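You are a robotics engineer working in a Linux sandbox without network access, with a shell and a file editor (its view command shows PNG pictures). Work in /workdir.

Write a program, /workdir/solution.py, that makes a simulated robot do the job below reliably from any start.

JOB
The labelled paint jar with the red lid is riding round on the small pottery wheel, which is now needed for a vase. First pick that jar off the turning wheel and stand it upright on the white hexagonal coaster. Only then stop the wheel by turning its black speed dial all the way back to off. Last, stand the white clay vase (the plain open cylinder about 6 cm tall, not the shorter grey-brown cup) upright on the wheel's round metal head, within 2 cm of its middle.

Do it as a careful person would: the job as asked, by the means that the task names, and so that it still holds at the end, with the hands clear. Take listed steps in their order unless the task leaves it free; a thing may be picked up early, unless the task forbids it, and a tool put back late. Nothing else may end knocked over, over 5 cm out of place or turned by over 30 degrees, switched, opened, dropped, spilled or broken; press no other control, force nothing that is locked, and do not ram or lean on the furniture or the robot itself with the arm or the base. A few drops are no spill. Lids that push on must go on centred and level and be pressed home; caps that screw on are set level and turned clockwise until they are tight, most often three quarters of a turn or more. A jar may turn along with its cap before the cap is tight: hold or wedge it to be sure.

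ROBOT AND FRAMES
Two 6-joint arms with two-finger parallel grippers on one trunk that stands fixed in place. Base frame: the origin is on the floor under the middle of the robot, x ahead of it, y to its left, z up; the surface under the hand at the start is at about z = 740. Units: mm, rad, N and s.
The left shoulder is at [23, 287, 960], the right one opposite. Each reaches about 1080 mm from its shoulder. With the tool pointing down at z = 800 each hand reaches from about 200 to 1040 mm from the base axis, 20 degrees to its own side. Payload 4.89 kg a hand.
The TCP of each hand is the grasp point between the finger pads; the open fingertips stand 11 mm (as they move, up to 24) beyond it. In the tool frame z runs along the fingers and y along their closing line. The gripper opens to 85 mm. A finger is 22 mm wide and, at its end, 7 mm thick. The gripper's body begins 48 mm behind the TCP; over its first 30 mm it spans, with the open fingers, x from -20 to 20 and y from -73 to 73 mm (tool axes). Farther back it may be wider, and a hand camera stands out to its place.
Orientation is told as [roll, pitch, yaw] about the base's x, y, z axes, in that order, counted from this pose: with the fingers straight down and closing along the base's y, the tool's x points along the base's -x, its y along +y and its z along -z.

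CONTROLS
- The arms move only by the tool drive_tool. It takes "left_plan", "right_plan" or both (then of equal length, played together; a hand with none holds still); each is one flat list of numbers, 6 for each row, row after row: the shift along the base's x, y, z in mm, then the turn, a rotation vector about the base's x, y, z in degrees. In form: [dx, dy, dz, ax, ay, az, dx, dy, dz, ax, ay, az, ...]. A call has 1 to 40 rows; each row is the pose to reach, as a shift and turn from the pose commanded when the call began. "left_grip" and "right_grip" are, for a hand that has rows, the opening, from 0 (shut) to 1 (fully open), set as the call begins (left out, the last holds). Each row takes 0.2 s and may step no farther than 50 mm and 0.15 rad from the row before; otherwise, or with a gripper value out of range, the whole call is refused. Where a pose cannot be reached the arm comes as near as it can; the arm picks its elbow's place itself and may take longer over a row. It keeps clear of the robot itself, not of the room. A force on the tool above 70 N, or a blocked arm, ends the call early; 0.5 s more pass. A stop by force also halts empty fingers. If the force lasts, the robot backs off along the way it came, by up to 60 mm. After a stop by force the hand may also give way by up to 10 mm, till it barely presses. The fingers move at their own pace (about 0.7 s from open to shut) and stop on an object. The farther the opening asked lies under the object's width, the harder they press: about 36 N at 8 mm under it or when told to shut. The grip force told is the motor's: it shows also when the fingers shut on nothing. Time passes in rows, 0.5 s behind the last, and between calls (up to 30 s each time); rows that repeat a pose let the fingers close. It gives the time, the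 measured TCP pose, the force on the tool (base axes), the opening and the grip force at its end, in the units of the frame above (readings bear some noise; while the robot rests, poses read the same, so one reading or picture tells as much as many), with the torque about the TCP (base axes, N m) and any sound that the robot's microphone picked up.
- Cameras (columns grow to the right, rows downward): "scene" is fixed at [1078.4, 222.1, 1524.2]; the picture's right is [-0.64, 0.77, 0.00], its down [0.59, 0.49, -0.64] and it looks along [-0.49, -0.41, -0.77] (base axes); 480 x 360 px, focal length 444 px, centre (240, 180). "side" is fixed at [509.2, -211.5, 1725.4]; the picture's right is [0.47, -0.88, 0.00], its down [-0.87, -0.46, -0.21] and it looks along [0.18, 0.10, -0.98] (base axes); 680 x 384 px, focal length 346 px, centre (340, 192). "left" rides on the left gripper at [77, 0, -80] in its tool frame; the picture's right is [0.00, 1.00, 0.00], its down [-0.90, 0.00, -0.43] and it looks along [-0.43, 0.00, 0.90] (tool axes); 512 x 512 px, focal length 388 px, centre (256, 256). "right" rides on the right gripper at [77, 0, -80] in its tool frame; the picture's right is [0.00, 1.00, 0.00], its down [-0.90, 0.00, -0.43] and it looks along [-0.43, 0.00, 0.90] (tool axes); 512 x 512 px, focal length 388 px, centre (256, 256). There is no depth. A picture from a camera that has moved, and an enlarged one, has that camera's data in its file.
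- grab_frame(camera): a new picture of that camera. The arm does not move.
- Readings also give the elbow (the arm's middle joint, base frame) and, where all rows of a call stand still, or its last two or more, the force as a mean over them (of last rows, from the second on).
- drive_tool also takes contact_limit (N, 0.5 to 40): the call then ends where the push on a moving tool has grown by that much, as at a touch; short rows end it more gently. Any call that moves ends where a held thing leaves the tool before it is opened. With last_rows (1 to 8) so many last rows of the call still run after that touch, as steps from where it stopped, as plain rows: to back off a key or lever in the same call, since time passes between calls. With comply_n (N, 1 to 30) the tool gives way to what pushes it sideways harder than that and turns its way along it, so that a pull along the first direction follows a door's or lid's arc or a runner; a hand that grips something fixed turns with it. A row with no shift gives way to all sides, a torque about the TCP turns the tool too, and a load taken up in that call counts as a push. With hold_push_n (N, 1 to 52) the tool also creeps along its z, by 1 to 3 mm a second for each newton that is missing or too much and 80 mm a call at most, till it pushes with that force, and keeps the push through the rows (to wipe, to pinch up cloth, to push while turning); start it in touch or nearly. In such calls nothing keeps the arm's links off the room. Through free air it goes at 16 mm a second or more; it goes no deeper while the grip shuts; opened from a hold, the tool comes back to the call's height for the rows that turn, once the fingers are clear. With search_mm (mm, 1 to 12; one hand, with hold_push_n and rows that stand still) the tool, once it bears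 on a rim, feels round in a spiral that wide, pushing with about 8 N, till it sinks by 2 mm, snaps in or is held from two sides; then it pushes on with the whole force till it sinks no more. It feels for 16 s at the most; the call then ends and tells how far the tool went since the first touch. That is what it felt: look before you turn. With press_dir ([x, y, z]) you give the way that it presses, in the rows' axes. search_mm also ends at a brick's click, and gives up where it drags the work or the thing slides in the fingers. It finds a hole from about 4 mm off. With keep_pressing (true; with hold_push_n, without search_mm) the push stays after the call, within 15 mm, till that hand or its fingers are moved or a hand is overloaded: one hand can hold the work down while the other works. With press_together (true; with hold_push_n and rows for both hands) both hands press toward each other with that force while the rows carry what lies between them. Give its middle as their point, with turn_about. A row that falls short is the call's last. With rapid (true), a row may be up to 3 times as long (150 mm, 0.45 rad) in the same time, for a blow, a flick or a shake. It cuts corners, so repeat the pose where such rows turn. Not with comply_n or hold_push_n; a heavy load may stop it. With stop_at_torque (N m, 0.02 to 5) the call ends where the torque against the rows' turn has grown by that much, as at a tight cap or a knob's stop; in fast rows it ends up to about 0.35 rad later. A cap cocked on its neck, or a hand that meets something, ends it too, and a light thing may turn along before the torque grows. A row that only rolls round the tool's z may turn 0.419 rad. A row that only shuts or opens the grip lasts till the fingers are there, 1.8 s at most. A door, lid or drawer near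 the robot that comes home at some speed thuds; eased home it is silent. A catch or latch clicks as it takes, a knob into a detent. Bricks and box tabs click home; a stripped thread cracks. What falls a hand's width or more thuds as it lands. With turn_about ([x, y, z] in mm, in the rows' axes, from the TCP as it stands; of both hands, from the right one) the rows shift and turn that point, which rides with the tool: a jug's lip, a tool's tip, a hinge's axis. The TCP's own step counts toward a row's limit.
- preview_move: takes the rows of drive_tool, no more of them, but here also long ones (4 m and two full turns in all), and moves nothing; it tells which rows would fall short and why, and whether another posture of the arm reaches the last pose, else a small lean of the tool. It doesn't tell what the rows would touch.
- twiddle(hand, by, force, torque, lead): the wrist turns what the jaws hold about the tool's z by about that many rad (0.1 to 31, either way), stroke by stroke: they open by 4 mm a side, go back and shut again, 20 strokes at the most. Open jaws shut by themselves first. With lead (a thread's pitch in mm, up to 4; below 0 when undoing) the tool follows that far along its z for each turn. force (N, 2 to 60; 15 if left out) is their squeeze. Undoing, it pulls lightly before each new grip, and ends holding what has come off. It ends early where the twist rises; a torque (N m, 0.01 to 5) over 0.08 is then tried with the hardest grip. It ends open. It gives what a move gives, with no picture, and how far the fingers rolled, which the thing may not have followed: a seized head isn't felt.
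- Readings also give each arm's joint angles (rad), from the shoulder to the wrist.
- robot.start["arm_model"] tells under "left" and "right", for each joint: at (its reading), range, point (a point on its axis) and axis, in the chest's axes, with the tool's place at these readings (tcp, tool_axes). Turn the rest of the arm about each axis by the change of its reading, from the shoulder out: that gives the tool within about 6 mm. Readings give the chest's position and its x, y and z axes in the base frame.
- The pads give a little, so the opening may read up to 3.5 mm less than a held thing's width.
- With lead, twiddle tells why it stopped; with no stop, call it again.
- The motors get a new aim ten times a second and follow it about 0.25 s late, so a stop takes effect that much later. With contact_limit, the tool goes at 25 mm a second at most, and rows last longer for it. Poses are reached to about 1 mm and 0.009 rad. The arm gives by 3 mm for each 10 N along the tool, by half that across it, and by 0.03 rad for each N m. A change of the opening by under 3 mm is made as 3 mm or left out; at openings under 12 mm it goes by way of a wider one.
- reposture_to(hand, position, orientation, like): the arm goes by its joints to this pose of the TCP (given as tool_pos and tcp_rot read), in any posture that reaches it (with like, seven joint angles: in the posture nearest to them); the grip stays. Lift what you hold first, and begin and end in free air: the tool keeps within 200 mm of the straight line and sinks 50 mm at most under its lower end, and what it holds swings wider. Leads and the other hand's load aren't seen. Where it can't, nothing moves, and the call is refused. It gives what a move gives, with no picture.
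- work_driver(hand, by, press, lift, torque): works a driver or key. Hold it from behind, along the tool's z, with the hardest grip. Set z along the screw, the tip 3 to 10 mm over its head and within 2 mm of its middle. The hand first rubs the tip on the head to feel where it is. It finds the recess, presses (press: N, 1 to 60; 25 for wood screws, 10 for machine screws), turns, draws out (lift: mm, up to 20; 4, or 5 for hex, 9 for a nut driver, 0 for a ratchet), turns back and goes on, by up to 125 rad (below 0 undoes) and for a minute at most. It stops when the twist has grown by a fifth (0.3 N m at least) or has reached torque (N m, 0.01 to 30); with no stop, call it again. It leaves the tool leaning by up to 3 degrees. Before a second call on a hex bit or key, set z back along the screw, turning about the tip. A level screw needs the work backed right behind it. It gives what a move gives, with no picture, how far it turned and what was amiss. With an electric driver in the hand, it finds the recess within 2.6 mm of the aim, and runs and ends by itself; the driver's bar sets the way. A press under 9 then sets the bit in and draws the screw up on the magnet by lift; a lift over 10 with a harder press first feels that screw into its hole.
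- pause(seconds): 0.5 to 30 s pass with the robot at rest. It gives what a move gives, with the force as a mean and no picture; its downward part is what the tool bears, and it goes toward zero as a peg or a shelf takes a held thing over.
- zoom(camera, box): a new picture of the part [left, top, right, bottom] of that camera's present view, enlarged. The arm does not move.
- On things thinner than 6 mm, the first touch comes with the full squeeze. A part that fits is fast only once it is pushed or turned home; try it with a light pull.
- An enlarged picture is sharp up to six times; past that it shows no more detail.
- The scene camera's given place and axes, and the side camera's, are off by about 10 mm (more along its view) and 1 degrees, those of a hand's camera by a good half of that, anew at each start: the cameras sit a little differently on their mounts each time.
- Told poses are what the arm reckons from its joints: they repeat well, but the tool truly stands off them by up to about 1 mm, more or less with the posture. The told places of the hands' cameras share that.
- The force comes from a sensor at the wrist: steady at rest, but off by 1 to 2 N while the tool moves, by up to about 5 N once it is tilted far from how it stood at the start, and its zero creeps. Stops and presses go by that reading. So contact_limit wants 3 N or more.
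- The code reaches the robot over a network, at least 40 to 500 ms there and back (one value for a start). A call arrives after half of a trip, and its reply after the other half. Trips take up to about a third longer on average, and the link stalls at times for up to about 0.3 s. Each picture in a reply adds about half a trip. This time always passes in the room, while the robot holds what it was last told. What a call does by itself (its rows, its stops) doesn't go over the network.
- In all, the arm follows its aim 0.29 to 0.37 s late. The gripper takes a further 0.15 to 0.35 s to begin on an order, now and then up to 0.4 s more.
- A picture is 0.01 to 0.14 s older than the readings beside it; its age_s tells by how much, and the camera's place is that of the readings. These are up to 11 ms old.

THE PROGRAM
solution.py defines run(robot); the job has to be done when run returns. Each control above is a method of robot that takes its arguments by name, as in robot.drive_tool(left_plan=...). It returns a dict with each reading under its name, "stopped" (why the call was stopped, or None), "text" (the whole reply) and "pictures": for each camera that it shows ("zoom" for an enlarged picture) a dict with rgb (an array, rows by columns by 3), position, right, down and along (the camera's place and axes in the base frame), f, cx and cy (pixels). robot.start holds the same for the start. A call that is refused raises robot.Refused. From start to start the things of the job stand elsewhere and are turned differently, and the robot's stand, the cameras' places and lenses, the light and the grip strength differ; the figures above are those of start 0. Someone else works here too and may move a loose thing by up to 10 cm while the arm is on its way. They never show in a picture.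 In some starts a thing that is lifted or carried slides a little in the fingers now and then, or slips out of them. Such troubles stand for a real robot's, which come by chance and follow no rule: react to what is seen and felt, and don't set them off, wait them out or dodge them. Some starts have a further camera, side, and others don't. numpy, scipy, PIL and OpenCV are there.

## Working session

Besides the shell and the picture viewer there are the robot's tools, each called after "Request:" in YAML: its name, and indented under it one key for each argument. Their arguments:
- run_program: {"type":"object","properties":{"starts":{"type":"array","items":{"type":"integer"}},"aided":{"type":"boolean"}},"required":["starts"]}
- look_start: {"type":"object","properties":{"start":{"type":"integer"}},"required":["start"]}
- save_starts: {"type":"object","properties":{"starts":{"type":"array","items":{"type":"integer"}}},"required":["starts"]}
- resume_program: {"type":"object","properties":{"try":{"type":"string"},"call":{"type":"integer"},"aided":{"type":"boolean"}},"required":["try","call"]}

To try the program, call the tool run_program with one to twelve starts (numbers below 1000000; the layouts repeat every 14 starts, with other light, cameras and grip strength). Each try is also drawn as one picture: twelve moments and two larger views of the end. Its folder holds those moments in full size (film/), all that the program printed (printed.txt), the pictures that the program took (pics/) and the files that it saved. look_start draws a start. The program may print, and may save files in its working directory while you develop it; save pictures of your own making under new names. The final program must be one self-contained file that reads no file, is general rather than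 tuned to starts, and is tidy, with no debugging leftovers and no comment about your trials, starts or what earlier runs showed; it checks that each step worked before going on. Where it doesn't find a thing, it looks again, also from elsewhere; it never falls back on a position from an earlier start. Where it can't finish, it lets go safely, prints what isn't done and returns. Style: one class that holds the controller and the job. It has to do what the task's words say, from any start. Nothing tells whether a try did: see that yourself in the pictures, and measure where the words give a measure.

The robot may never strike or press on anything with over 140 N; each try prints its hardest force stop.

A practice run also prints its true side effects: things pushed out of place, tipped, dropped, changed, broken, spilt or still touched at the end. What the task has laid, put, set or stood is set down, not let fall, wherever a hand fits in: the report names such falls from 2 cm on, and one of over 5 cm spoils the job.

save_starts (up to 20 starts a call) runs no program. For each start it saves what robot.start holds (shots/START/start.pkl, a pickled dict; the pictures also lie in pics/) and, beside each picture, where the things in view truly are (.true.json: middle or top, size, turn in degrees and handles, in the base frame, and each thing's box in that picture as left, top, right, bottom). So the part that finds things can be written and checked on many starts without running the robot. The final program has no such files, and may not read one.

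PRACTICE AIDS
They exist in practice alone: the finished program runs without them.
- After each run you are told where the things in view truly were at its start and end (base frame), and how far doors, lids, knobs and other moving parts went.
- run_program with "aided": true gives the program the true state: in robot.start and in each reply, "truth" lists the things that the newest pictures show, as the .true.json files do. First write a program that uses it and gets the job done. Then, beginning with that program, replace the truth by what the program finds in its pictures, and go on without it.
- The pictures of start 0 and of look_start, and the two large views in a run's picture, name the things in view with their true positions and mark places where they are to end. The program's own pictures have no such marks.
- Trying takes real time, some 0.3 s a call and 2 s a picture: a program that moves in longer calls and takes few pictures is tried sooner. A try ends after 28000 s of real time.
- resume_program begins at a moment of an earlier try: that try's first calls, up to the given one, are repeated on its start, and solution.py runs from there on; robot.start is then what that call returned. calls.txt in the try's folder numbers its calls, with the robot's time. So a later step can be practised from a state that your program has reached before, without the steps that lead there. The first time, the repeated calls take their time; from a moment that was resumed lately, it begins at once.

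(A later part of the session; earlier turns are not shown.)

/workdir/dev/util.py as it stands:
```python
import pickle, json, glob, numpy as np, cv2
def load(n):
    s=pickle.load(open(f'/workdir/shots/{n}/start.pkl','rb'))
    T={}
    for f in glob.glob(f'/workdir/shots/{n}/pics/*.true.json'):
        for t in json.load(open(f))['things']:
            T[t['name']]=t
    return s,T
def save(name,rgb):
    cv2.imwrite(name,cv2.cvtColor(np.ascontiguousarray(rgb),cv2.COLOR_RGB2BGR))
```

Request:
run_program:
  starts: [2]
  aided: true

```text
start 2: the program ran to its end; ended at 24 s after 36 calls; force stops 0; side effects: none; picture: runs/002_start2/film.png
truly, at the start (base frame, mm): red paint jar middle [686.0, 586.0, 872.0], turned 159.0 degrees; hexagonal clay coaster middle [324.0, 312.0, 743.0], turned -161.0 degrees; wheel speed dial middle [595.0, 580.0, 794.0], turned to 60.0 degrees (shut 0.0, open 120.0); dry clay vase middle [489.0, 608.0, 771.0], turned -36.0 degrees; top of the wheel head top [700.0, 580.0, 842.0], turned 169.0 degrees; red paint jar lid middle [686.0, 586.0, 899.0], turned 159.0 degrees; lump of soft clay middle [570.0, 34.0, 766.0]; wheel head middle [700.0, 580.0, 838.0], turned to 2779.1 degrees (shut 0.0, open 180.0); clay roller middle [655.0, 30.0, 765.0], turned -90.0 degrees; canvas board middle [595.0, 30.0, 746.0], turned -90.0 degrees; damp clay tile middle [553.0, 425.0, 752.0], turned -90.0 degrees; damp clay cup middle [640.0, 435.0, 774.0], turned -90.0 degrees; mini pottery wheel middle [671.0, 580.0, 787.0], turned -90.0 degrees; round clay coaster middle [550.0, 175.0, 743.0], turned -90.0 degrees; kitchen scale tare button middle [534.0, 735.0, 759.0], slid to -0.0 (shut 0.0, open 2.0); ware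 board middle [595.0, 355.0, 744.0], turned -90.0 degrees
truly, at the end (base frame, mm): red paint jar middle [699.0, 564.0, 872.0], turned -93.0 degrees; hexagonal clay coaster middle [324.0, 312.0, 743.0], turned -161.0 degrees; wheel speed dial middle [595.0, 580.0, 794.0], turned to 60.0 degrees (shut 0.0, open 120.0); dry clay vase middle [489.0, 608.0, 771.0], turned -36.0 degrees; top of the wheel head top [700.0, 580.0, 842.0], turned -83.0 degrees; damp clay tile middle [553.0, 425.0, 752.0], turned -90.0 degrees; damp clay cup middle [640.0, 435.0, 774.0], turned -90.0 degrees; ware board middle [595.0, 355.0, 744.0], turned -90.0 degrees; damp clay bowl middle [642.0, 350.0, 762.0], turned -90.0 degrees; red paint jar lid middle [699.0, 564.0, 899.0], turned -93.0 degrees; unpainted clay star middle [648.0, 274.0, 752.0], turned -90.0 degrees; wheel head middle [700.0, 580.0, 838.0], turned to 11527.1 degrees (shut 0.0, open 180.0); mini pottery wheel middle [671.0, 580.0, 787.0], turned -90.0 degrees; round clay coaster middle [550.0, 175.0, 743.0], turned -90.0 degrees; lump of soft clay middle [570.0, 34.0, 766.0]; clay roller middle [655.0, 30.0, 765.0], turned -90.0 degrees
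truly, parts that move: wheel speed dial turns from 0 (shut) to 120 (open) degrees: 60 at the start, 60 to 60 on the way, 60 at the end; wheel head turns from 0 (shut) to 180 (open) degrees: 2779.1 at the start, 2779.1 to 11527.1 on the way, 11527.1 at the end; kitchen scale tare button slides from 0 (shut) to 2 (open) mm: -0 at the start, -0 to -0 on the way, -0 at the end; water sprayer trigger turns from 0 (shut) to 20 (open) degrees: -0 at the start, -0 to -0 on the way, -0 at the end
3.316]
chest position: [0.0, -0.0, 960.1]
chest axes: [[1.0, -0.0002, -0.0001], [0.0002, 1.0, 0.0001], [0.0001, -0.0001, 1.0]]
dict_keys(['stopped', 'text', 'time_s', 'left_tool_pos', 'left_tcp_rot', 'left_ft_force', 'left_torque', 'left_opening', 'left_grip_force', 'left_joint angles', 'left_elbow', 'right_tool_pos', 'right_tcp_rot', 'right_ft_force', 'right_torque', 'right_opening', 'right_grip_force', 'right_joint angles', 'right_elbow', "left joints allow a turn about the tool's z of", 'chest position', 'chest axes', 'truth', 'pictures'])
taken dict_keys(['stopped', 'text', 'taken', 'truth', 'pictures'])
None 0.034 {'name': 'red paint jar', 'centre': [686.0, 588.0, 872.0], 'size': [54.0, 54.0, 60.0], 'yaw': 152.0, 'tilt': 0, 'foot_top_z': [842.0, 902.0]}
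None 0.043 {'name': 'red paint jar', 'centre': [716.0, 580.0, 872.0], 'size': [54.0, 54.0, 60.0], 'yaw': 1.0, 'tilt': 0, 'foot_top_z': [842.0, 902.0]}
None 0.038 {'name': 'red paint jar', 'centre': [687.0, 571.0, 872.0], 'size': [54.0, 54.0, 60.0], 'yaw': -143.0, 'tilt': 0, 'foot_top_z': [842.0, 902.0]}
None 0.017 {'name': 'red paint jar', 'centre': [709.0, 592.0, 872.0], 'size': [54.0, 54.0, 60.0], 'yaw': 55.0, 'tilt': 0, 'foot_top_z': [842.0, 902.0]}
None 0.025 {'name': 'red paint jar', 'centre': [698.0, 564.0, 872.0], 'size': [54.0, 54.0, 60.0], 'yaw': -96.0, 'tilt': 0, 'foot_top_z': [842.0, 902.0]}
None 0.037 {'name': 'red paint jar', 'centre': [697.0, 595.0, 872.0], 'size': [54.0, 54.0, 60.0], 'yaw': 102.0, 'tilt': 0, 'foot_top_z': [842.0, 902.0]}
None 0.019 {'name': 'red paint jar', 'centre': [713.0, 571.0, 872.0], 'size': [54.0, 54.0, 60.0], 'yaw': -35.0, 'tilt': 0, 'foot_top_z': [842.0, 902.0]}
None 0.04 {'name': 'red paint jar', 'centre': [685.0, 584.0, 872.0], 'size': [54.0, 54.0, 60.0], 'yaw': 166.0, 'tilt': 0, 'foot_top_z': [842.0, 902.0]}
5.69 times; it has an f, cx and cy of its own {'position': array([ 624. ,  579.4, 1161.3]), 'right': array([-5.0e-04,  1.0e+00,  2.9e-03]), 'down': array([9.951e-01, 3.000e-04, 9.890e-02]), 'along': array([ 0.0989,  0.0029, -0.9951]), 'f': 2208.0, 'cx': 261.7, 'cy': 654.2, 'age_s': 0.025} (512, 512, 3) dict_keys(['stopped', 'text', '5.69 times; it has an f, cx and cy of its own', 'truth', 'pictures'])
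move left [545. 580. 900.] -> [544.6, 580.0, 900.5] [-0.002, 0.005, 0.0] None 17.1 []
move left [465. 580. 900.] -> [465.3, 580.5, 899.3] [0.0, -0.611, 0.0] None 20.1 []
move left [495. 430. 900.] -> [495.3, 429.4, 900.3] [0.004, -0.613, 0.956] None 22.8 []
```

```bash
cd /workdir/runs/002_start2; ls . pics film; cat calls.txt; head -40 printed.txt
```

```text
.:
calls.txt
film
film.png
log.pkl
pics
printed.txt
solution.py

film:
00_0s.png
01_5s.png
02_5s.png
03_11s.png
04_17s.png
05_17s.png
06_18s.png
07_18s.png
08_23s.png
09_23s.png
10_23s.png
11_24s.png

pics:
000_left.json
000_left.png
000_right.json
000_right.png
000_scene.json
000_scene.png
000_side.json
000_side.png
002_left.json
002_left.png
004_left.json
004_left.png
006_left.json
006_left.png
009_left.json
009_left.png
011_left.json
011_left.png
013_left.json
013_left.png
016_left.json
016_left.png
018_left.json
018_left.png
020_left.json
020_left.png
021_zoom.json
021_zoom.png
022_zoom.json
022_zoom.png
025_left.json
025_left.png
026_zoom.json
026_zoom.png
027_scene.json
027_scene.png
028_zoom.json
028_zoom.png
029_zoom.json
029_zoom.png
031_left.json
031_left.png
032_zoom.json
032_zoom.png
035_left.json
035_left.png
036_zoom.json
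036_zoom.png
037_scene.json
037_scene.png
038_zoom.json
038_zoom.png
039_side.json
039_side.png
040_zoom.json
040_zoom.png
1 1.8 s drive_tool
2 2.0 s grab_frame
3 3.4 s pause
4 3.6 s grab_frame
5 5.0 s pause
6 5.2 s grab_frame
7 6.6 s pause
8 6.7 s grab_frame
9 8.2 s pause
10 8.3 s grab_frame
11 9.7 s pause
12 9.8 s grab_frame
13 11.3 s pause
14 11.5 s grab_frame
15 12.9 s pause
16 13.0 s grab_frame
17 14.4 s pause
18 14.6 s grab_frame
19 14.8 s zoom
20 15.0 s zoom
21 17.1 s drive_tool
22 17.3 s grab_frame
23 17.5 s zoom
24 17.7 s grab_frame
25 17.9 s zoom
26 18.2 s zoom
27 20.1 s drive_tool
28 20.2 s grab_frame
29 20.5 s zoom
30 22.8 s drive_tool
31 22.9 s grab_frame
32 23.1 s zoom
33 23.3 s grab_frame
34 23.6 s zoom
35 23.9 s grab_frame
36 24.2 s zoom
<class 'list'> ['Refused', 'start']
[700. 580. 842.] [595. 580. 794.]
move left [ 670.  580. 1060.] -> [670.0, 579.4, 1060.4] [0.004, 0.345, 0.002] None 1.8 []
time_s: 1.8
left_tool_pos: [670.0, 579.4, 1060.4]
left_tcp_rot: [0.004, 0.345, 0.002]
left_ft_force: [-0.1, -0.5, -0.3]
left_torque: [0.06, -0.04, 0.01]
left_opening: 85.0
left_grip_force: 0.0
left_joint angles: [-0.415, 0.517, 0.0, 1.08, 1.281, 1.71, -0.393]
left_elbow: [254.9, 497.8, 1329.9]
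right_tool_pos: [559.9, 19.1, 1071.4]
right_tcp_rot: [0.002, -0.002, 0.0]
right_ft_force: [0.0, 0.2, -0.7]
right_torque: [-0.01, -0.01, 0.0]
right_opening: 85.0
right_grip_force: 0.1
right_joint angles: [0.518, 0.389, 0.0, 1.283, 1.674, 1.571, 0.518]
right_elbow: [196.9, -333.9, 1353.0]
left joints allow a turn about the tool's z of: [2.618, -3.316]
chest position: [0.0, -0.0, 960.1]
chest axes: [[1.0, -0.0002, -0.0001], [0.0002, 1.0, 0.0001], [0.0001, -0.0001, 1.0]]
dict_keys(['stopped', 'text', 'time_s', 'left_tool_pos', 'left_tcp_rot', 'left_ft_force', 'left_torque', 'left_opening', 'left_grip_force', 'left_joint angles', 'left_elbow', 'right_tool_pos', 'right_tcp_rot', 'right_ft_force', 'right_torque', 'right_opening', 'right_grip_force', 'right_joint angles', 'right_elbow', "left joints allow a turn about the tool's z of", 'chest position', 'chest axes', 'truth', 'pictures'])
taken dict_keys(['stopped', 'text', 'taken', 'truth', 'pictures'])
None 0.034 {'name': 'red paint jar', 'centre': [686.0, 588.0, 872.0], 'size': [54.0, 54.0, 60.0], 'yaw': 152.0, 'tilt': 0, 'foot_top_z': [842.0, 902.0]}
None 0.043 {'name': 'red paint jar', 'centre': [716.0, 580.0, 872.0], 'size': [54.0, 54.0, 60.0], 'yaw': 1.0, 'tilt': 0, 'foot_top_z': [842.0, 902.0]}
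None 0.038 {'name': 'red paint jar', 'centre': [687.0, 571.0, 872.0], 'size': [54.0, 54.0, 60.0], 'yaw': -143.0, 'tilt': 0, 'foot_top_z': [842.0, 902.0]}
None 0.017 {'name': 'red paint jar', 'centre': [709.0, 592.0, 872.0], 'size': [54.0, 54.0, 60.0], 'yaw': 55.0, 'tilt': 0, 'foot_top_z': [842.0, 902.0]}
None 0.025 {'name': 'red paint jar', 'centre': [698.0, 564.0, 872.0], 'size': [54.0, 54.0, 60.0], 'yaw': -96.0, 'tilt': 0, 'foot_top_z': [842.0, 902.0]}
None 0.037 {'name': 'red paint jar', 'centre': [697.0, 595.0, 872.0], 'size': [54.0, 54.0, 60.0], 'yaw': 102.0, 'tilt': 0, 'foot_top_z': [842.0, 902.0]}
None 0.019 {'name': 'red paint jar', 'centre': [713.0, 571.0, 872.0], 'size': [54.0, 54.0, 60.0], 'yaw': -35.0, 'tilt': 0, 'foot_top_z': [842.0, 902.0]}
None 0.04 {'name': 'red paint jar', 'centre': [685.0, 584.0, 872.0], 'size': [54.0, 54.0, 60.0], 'yaw': 166.0, 'tilt': 0, 'foot_top_z': [842.0, 902.0]}
5.69 times; it has an f, cx and cy of its own {'position': array([ 624. ,  579.4, 1161.3]), 'right': array([-5.0e-04,  1.0e+00,  2.9e-03]), 'down': array([9.951e-01, 3.000e-04, 9.890e-02]), 'along': array([ 0.0989,  0.0029, -0.9951]), 'f': 2208.0, 'cx': 261.7, 'cy': 654.2, 'age_s': 0.025} (512, 512, 3) dict_keys(['stopped', 'text', '5.69 times; it has an f, cx and cy of its own', 'truth', 'pictures'])
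move left [545. 580. 900.] -> [544.6, 580.0, 900.5] [-0.002, 0.005, 0.0] None 17.1 []
move left [465. 580. 900.] -> [465.3, 580.5, 899.3] [0.0, -0.611, 0.0] None 20.1 []
move left [495. 430. 900.] -> [495.3, 429.4, 900.3] [0.004, -0.613, 0.956] None 22.8 []
```

View /workdir/runs/002_start2/film.png

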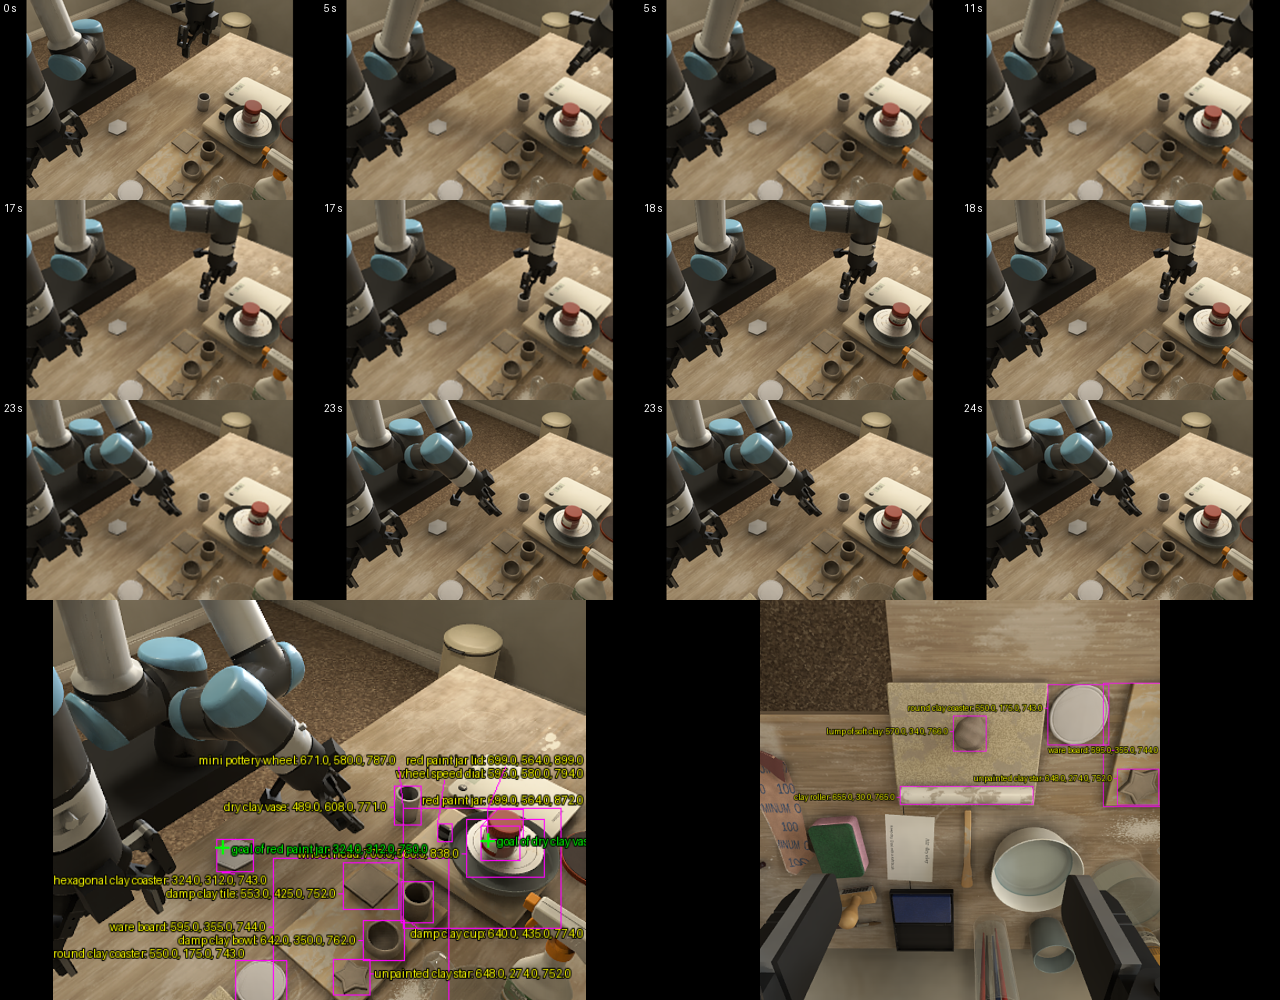

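```bash
cd /workdir/runs/002_start2/pics; cat > /workdir/dev/mont.py <<'E'
import sys,cv2,numpy as np
out,cols,sz=sys.argv[1],int(sys.argv[2]),int(sys.argv[3])
ims=[]
for f in sys.argv[4:]:
    im=cv2.imread(f); s=sz/max(im.shape[:2]); im=cv2.resize(im,None,fx=s,fy=s,interpolation=cv2.INTER_AREA if s<1 else cv2.INTER_CUBIC)
    c=np.zeros((sz,sz,3),np.uint8); c[:im.shape[0],:im.shape[1]]=im[:sz,:sz]
    cv2.putText(c,'/'.join(f.split('/')[-3::2])[-30:],(3,14),0,0.45,(0,255,255),1); ims.append(c)
while len(ims)%cols: ims.append(np.zeros((sz,sz,3),np.uint8))
cv2.imwrite(out,np.vstack([np.hstack(ims[i:i+cols]) for i in range(0,len(ims),cols)]))
E
python3 /workdir/dev/mont.py /workdir/dev/m.png 4 500 020_left.png 021_zoom.png 022_zoom.png 025_left.png 026_zoom.png 028_zoom.png 029_zoom.png 031_left.png 032_zoom.png 035_left.png 036_zoom.png 038_zoom.png
```

```text
(no output)
```

View /workdir/dev/m.png

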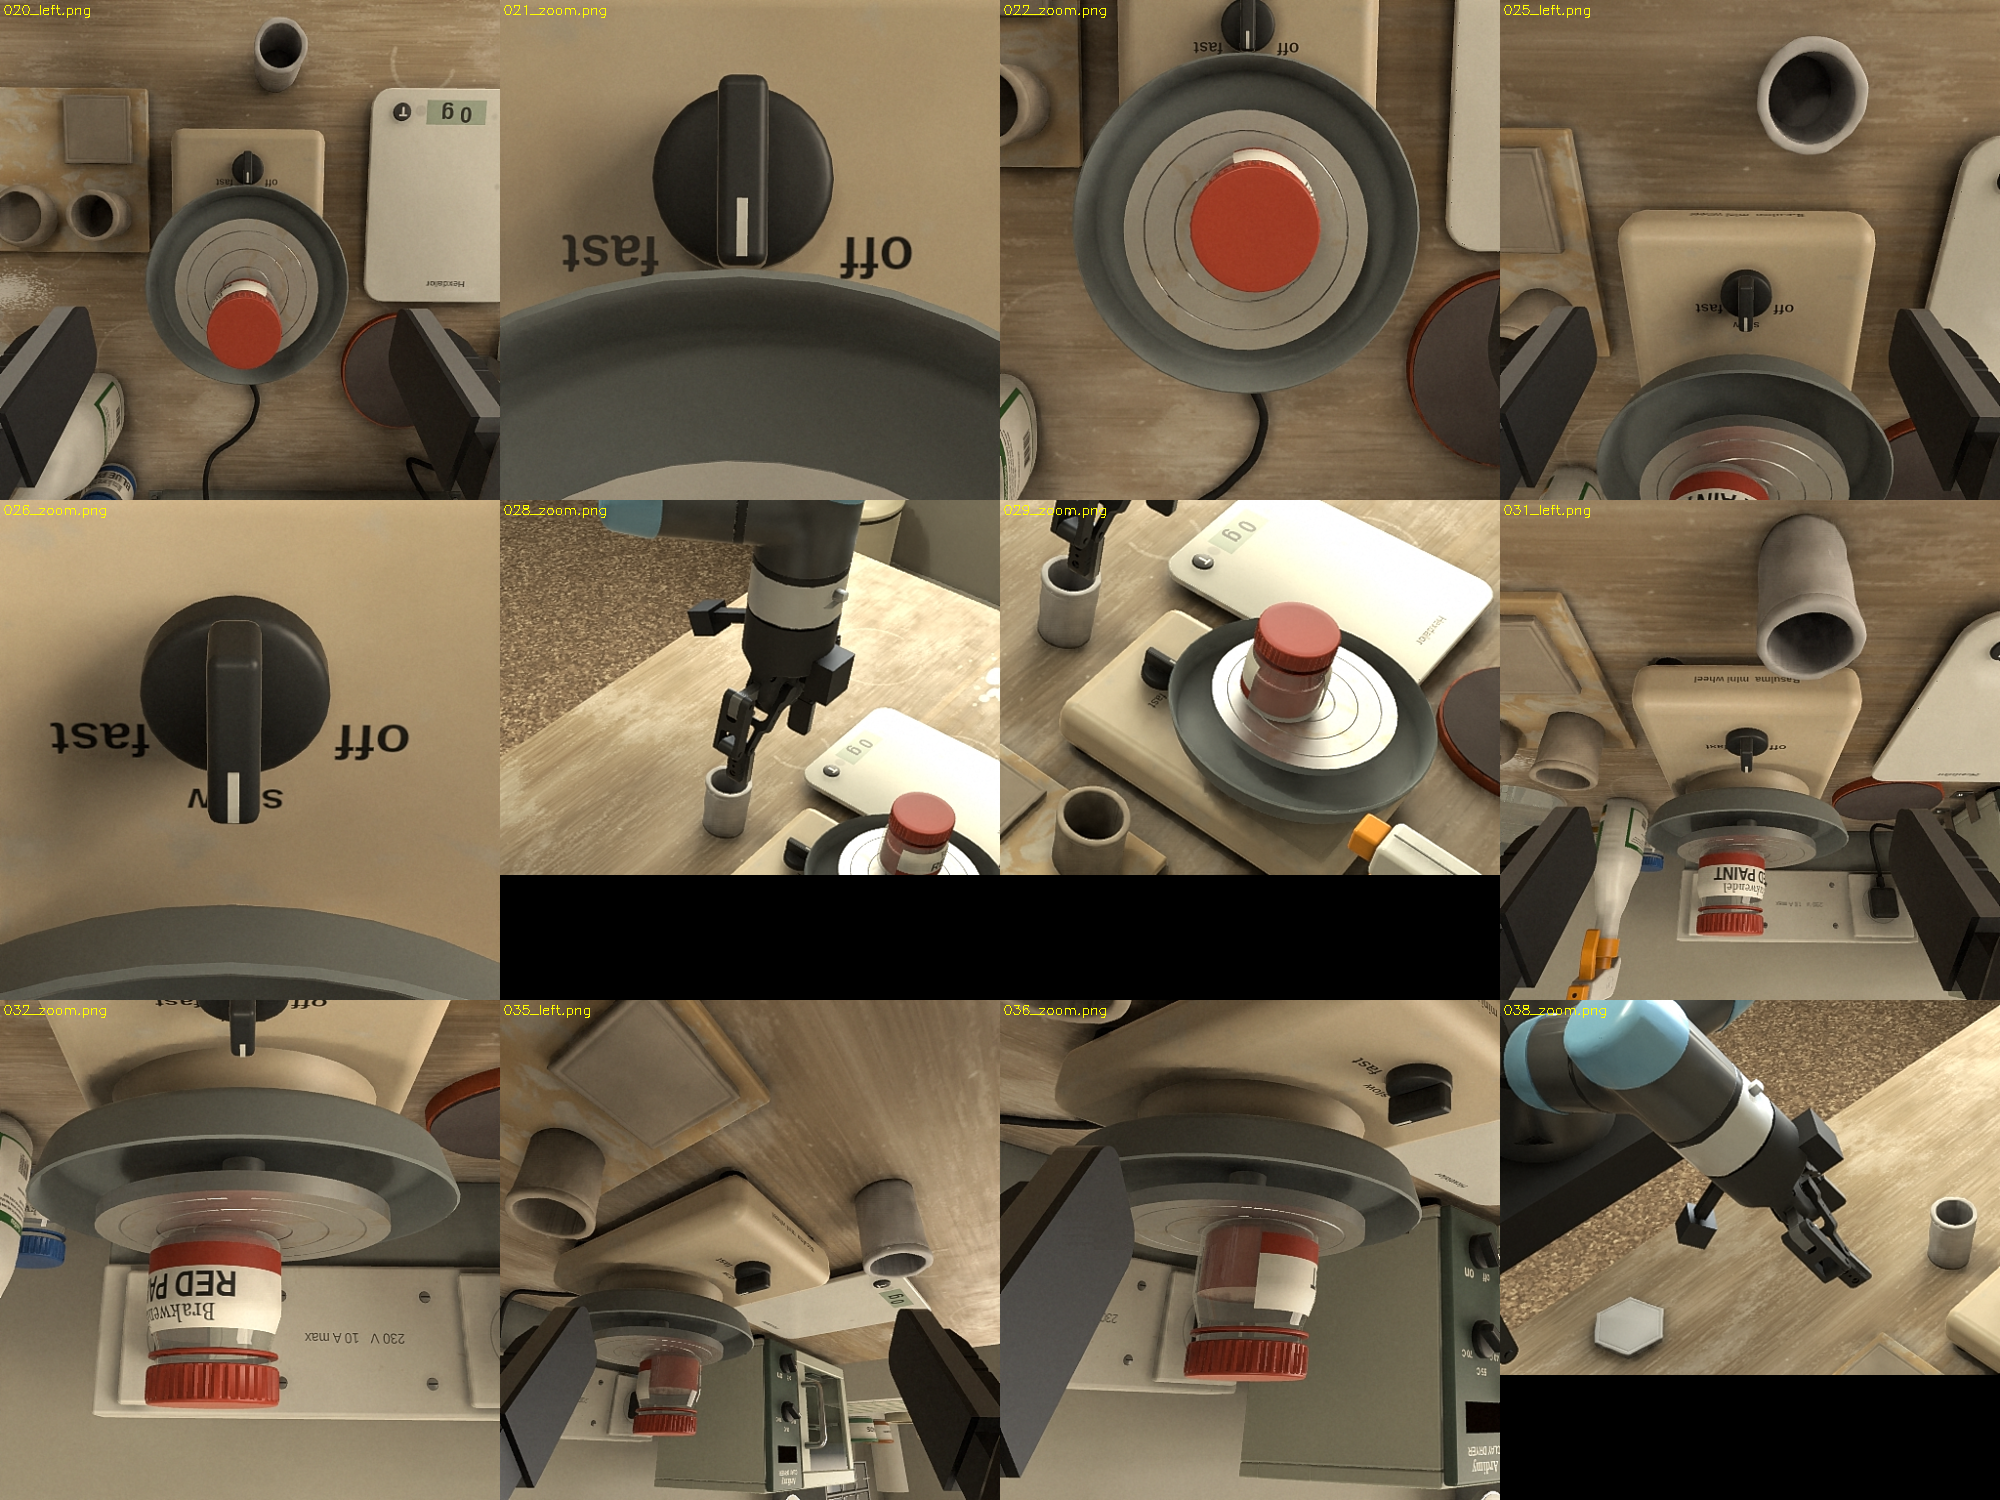

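```bash
cd /workdir/dev; cat > geo.py <<'E'
from util import *
from base import *
log=pickle.load(open('/workdir/runs/002_start2/log.pkl','rb'))
pics=[list(o['pictures'].values())[0] for o in log]
for i,p in enumerate(pics): print(i,p['position'],p['along'],p['f'],p['rgb'].shape)
for i in [9,10,12,17,19]:
    save(f'g{i}.png',cv2.resize(pics[i]['rgb'],None,fx=2,fy=2,interpolation=cv2.INTER_CUBIC))
E
python3 geo.py; python3 mont.py m.png 2 1024 g10.png g12.png g17.png g19.png
```

```text
0 [ 624.1  579.5 1161.4] [ 0.0981  0.0032 -0.9952] 388.1 (512, 512, 3)
1 [ 624.   579.4 1161.3] [ 0.0989  0.0029 -0.9951] 388.1 (512, 512, 3)
2 [ 624.   579.4 1161.3] [ 0.0989  0.0029 -0.9951] 388.1 (512, 512, 3)
3 [ 624.   579.4 1161.3] [ 0.0989  0.0029 -0.9951] 388.1 (512, 512, 3)
4 [ 624.   579.4 1161.3] [ 0.0989  0.0029 -0.9951] 388.1 (512, 512, 3)
5 [ 624.   579.4 1161.3] [ 0.0989  0.0029 -0.9951] 388.1 (512, 512, 3)
6 [ 624.   579.4 1161.3] [ 0.0989  0.0029 -0.9951] 388.1 (512, 512, 3)
7 [ 624.   579.4 1161.3] [ 0.0989  0.0029 -0.9951] 388.1 (512, 512, 3)
8 [ 624.   579.4 1161.3] [ 0.0989  0.0029 -0.9951] 388.1 (512, 512, 3)
9 [ 624.   579.4 1161.3] [ 0.0989  0.0029 -0.9951] 2208.0 (512, 512, 3)
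10 [ 624.   579.4 1161.3] [ 0.0989  0.0029 -0.9951] 662.4 (512, 512, 3)
11 [467.4 579.8 980.7] [ 4.244e-01 -1.000e-04 -9.055e-01] 388.1 (512, 512, 3)
12 [467.4 579.8 980.9] [ 4.240e-01  3.000e-04 -9.057e-01] 1419.4 (512, 512, 3)
13 [ 912.3  -49.3 1523.6] [-0.4918  0.5201 -0.6983] 494.5 (360, 480, 3)
14 [ 912.3  -49.3 1523.6] [-0.4918  0.5201 -0.6983] 989.1 (360, 480, 3)
15 [ 912.3  -49.3 1523.6] [-0.4918  0.5201 -0.6983] 1271.7 (360, 480, 3)
16 [355.9 580.2 921.1] [ 0.8693 -0.0009 -0.4944] 388.1 (512, 512, 3)
17 [356.  580.2 921.3] [ 0.8689 -0.001  -0.4952] 828.0 (512, 512, 3)
18 [432.  339.6 921.4] [ 0.4989  0.7136 -0.4918] 388.1 (512, 512, 3)
19 [431.8 339.7 921.4] [ 0.4991  0.713  -0.4925] 709.7 (512, 512, 3)
20 [ 912.3  -49.3 1523.6] [-0.4918  0.5201 -0.6983] 494.5 (360, 480, 3)
21 [ 912.3  -49.3 1523.6] [-0.4918  0.5201 -0.6983] 989.1 (360, 480, 3)
22 [ 411.9  173.4 1759.8] [ 0.0174  0.2599 -0.9655] 457.4 (384, 680, 3)
23 [ 411.9  173.4 1759.8] [ 0.0174  0.2599 -0.9655] 1463.8 (384, 680, 3)
```

View /workdir/dev/m.png

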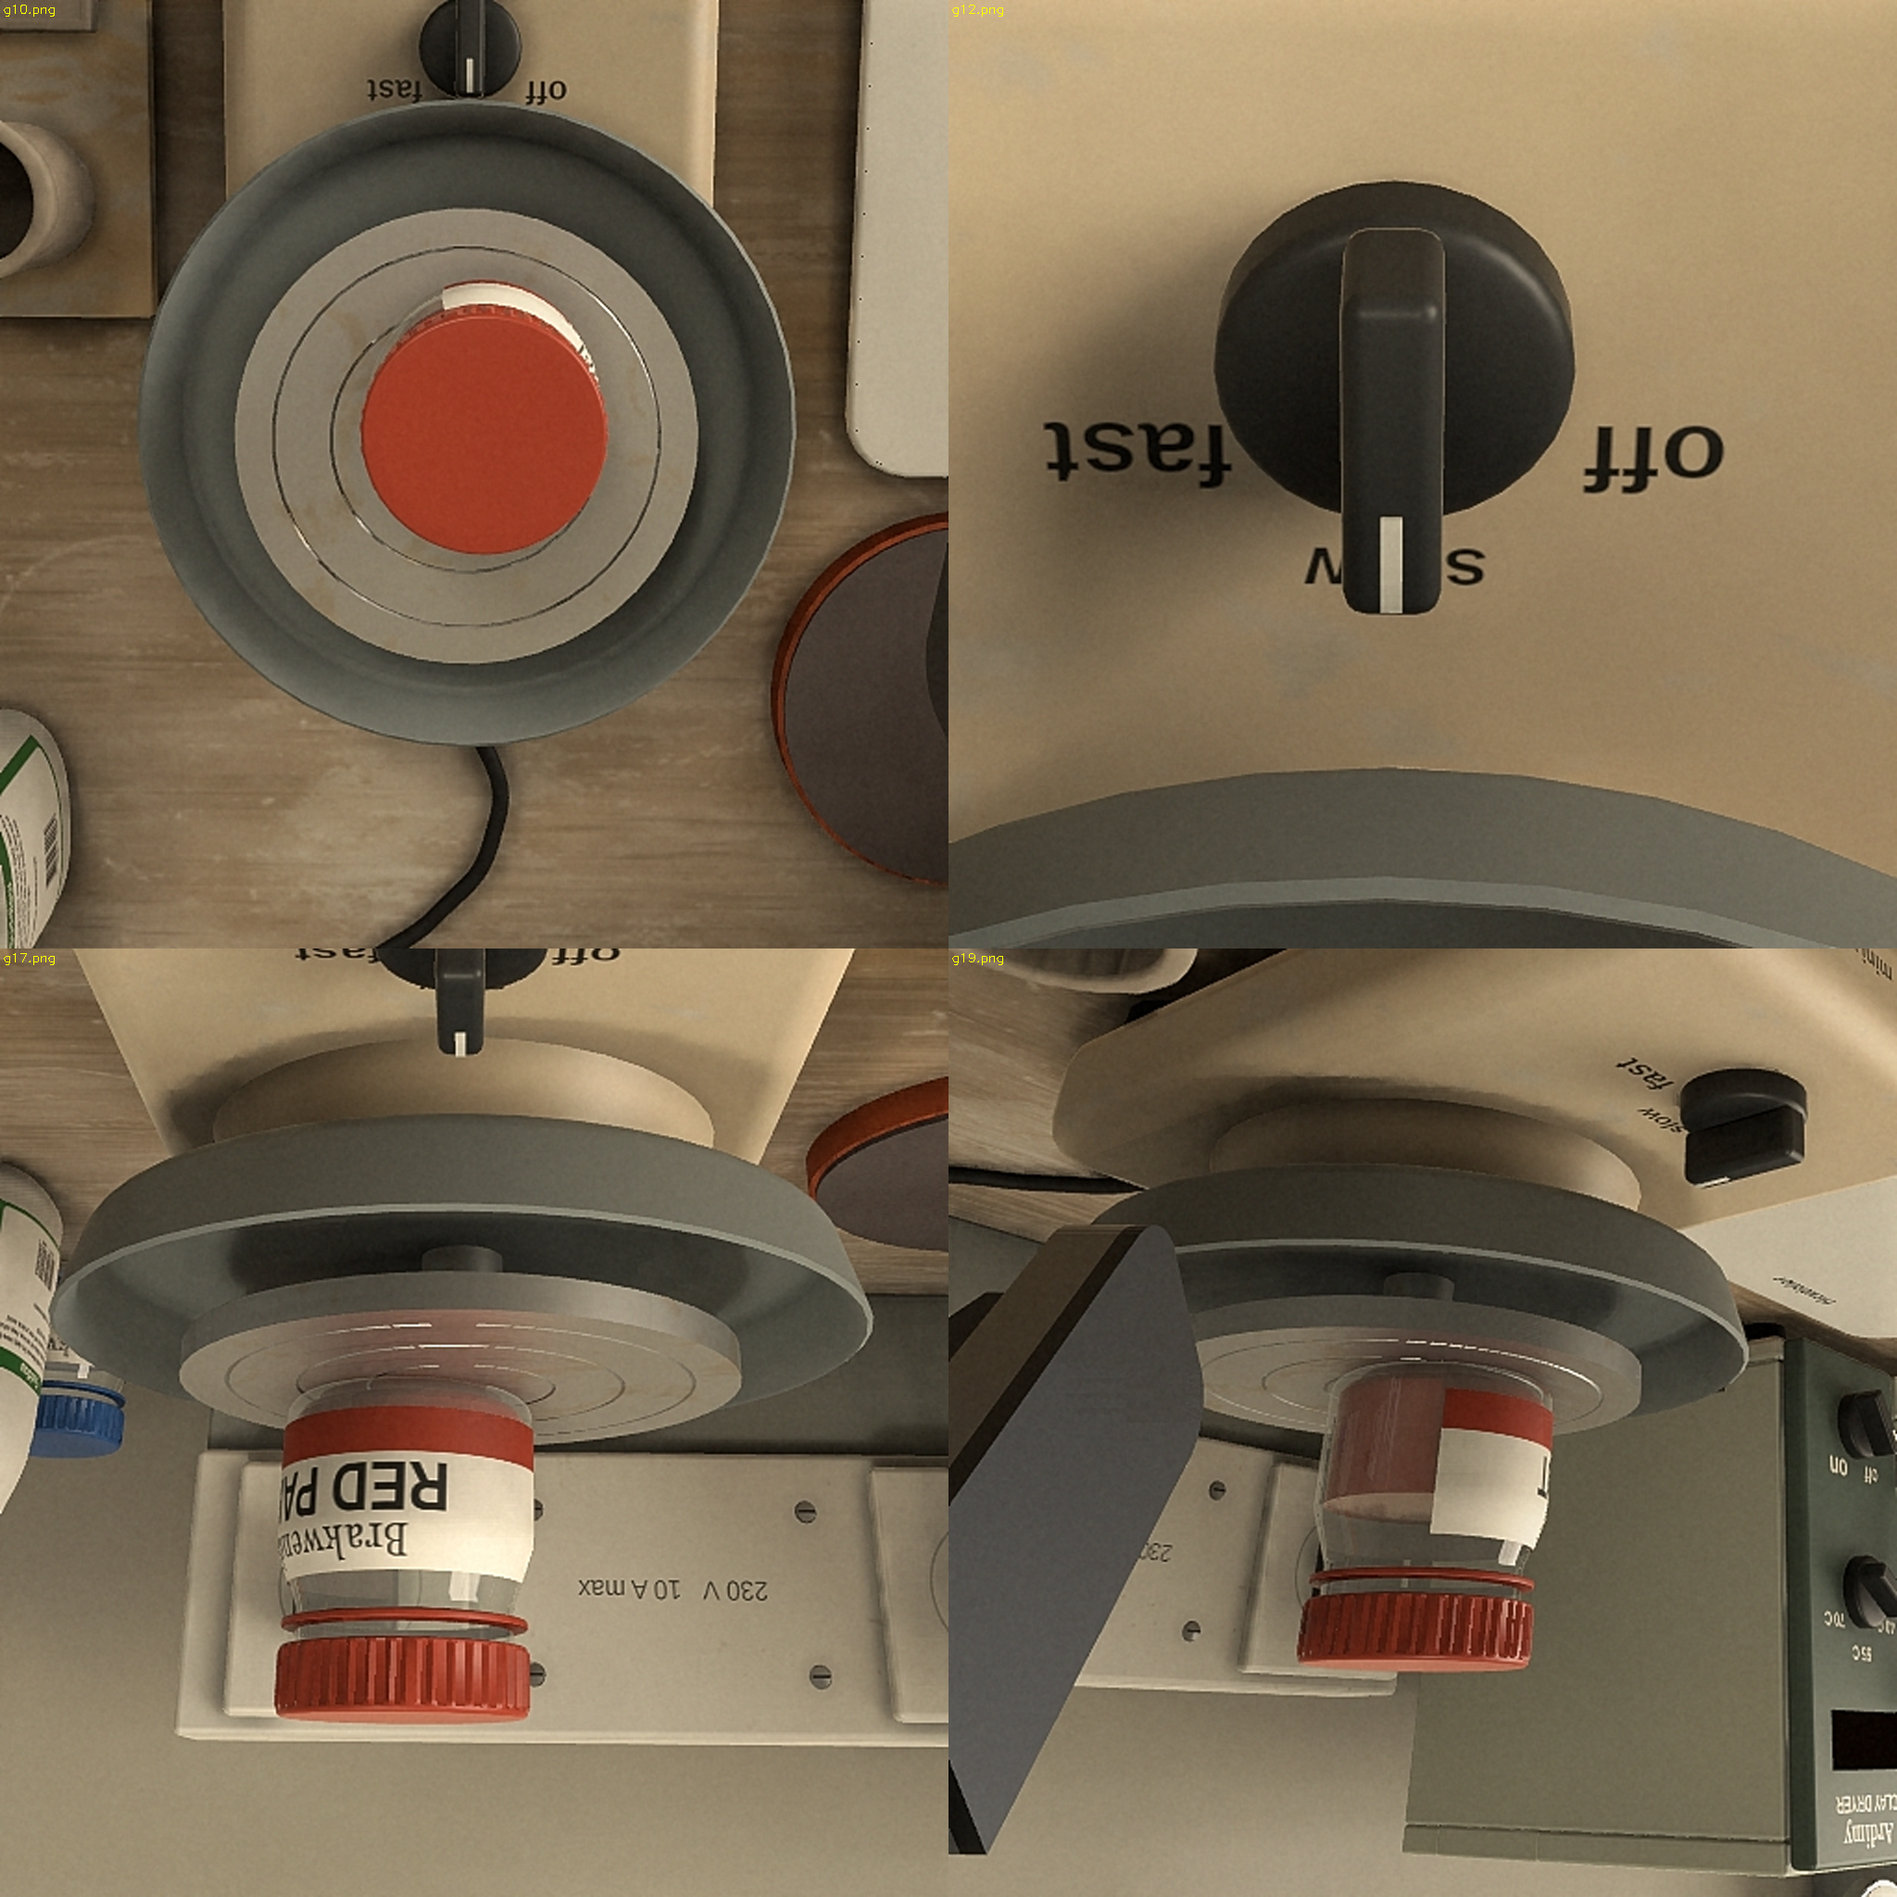

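```bash
cd /workdir/dev; cat > fing.py <<'E'
from util import *
ims=[]
for n,h in [(0,'left'),(2,'left'),(4,'right'),(9,'left'),(5,'right'),(13,'right')]:
    s,T=load(n); im=s['pictures'][h]['rgb']
    im=(255*(im/255.)**0.6).astype(np.uint8)
    c=np.hstack([im[280:,:150],im[280:,-150:]])
    ims.append(cv2.resize(c,None,fx=2.2,fy=2.2,interpolation=cv2.INTER_CUBIC))
save('m.png',np.vstack([np.hstack(ims[:3]),np.hstack(ims[3:])]))
ims=[]
for n in range(12):
    s,T=load(n)
    for h in ['left','right']:
        ims.append(cv2.resize(s['pictures'][h]['rgb'],(320,320),interpolation=cv2.INTER_AREA))
save('m2.png',np.vstack([np.hstack(ims[i:i+6]) for i in range(0,24,6)]))
E
python3 fing.py
```

```text
(no output)
```

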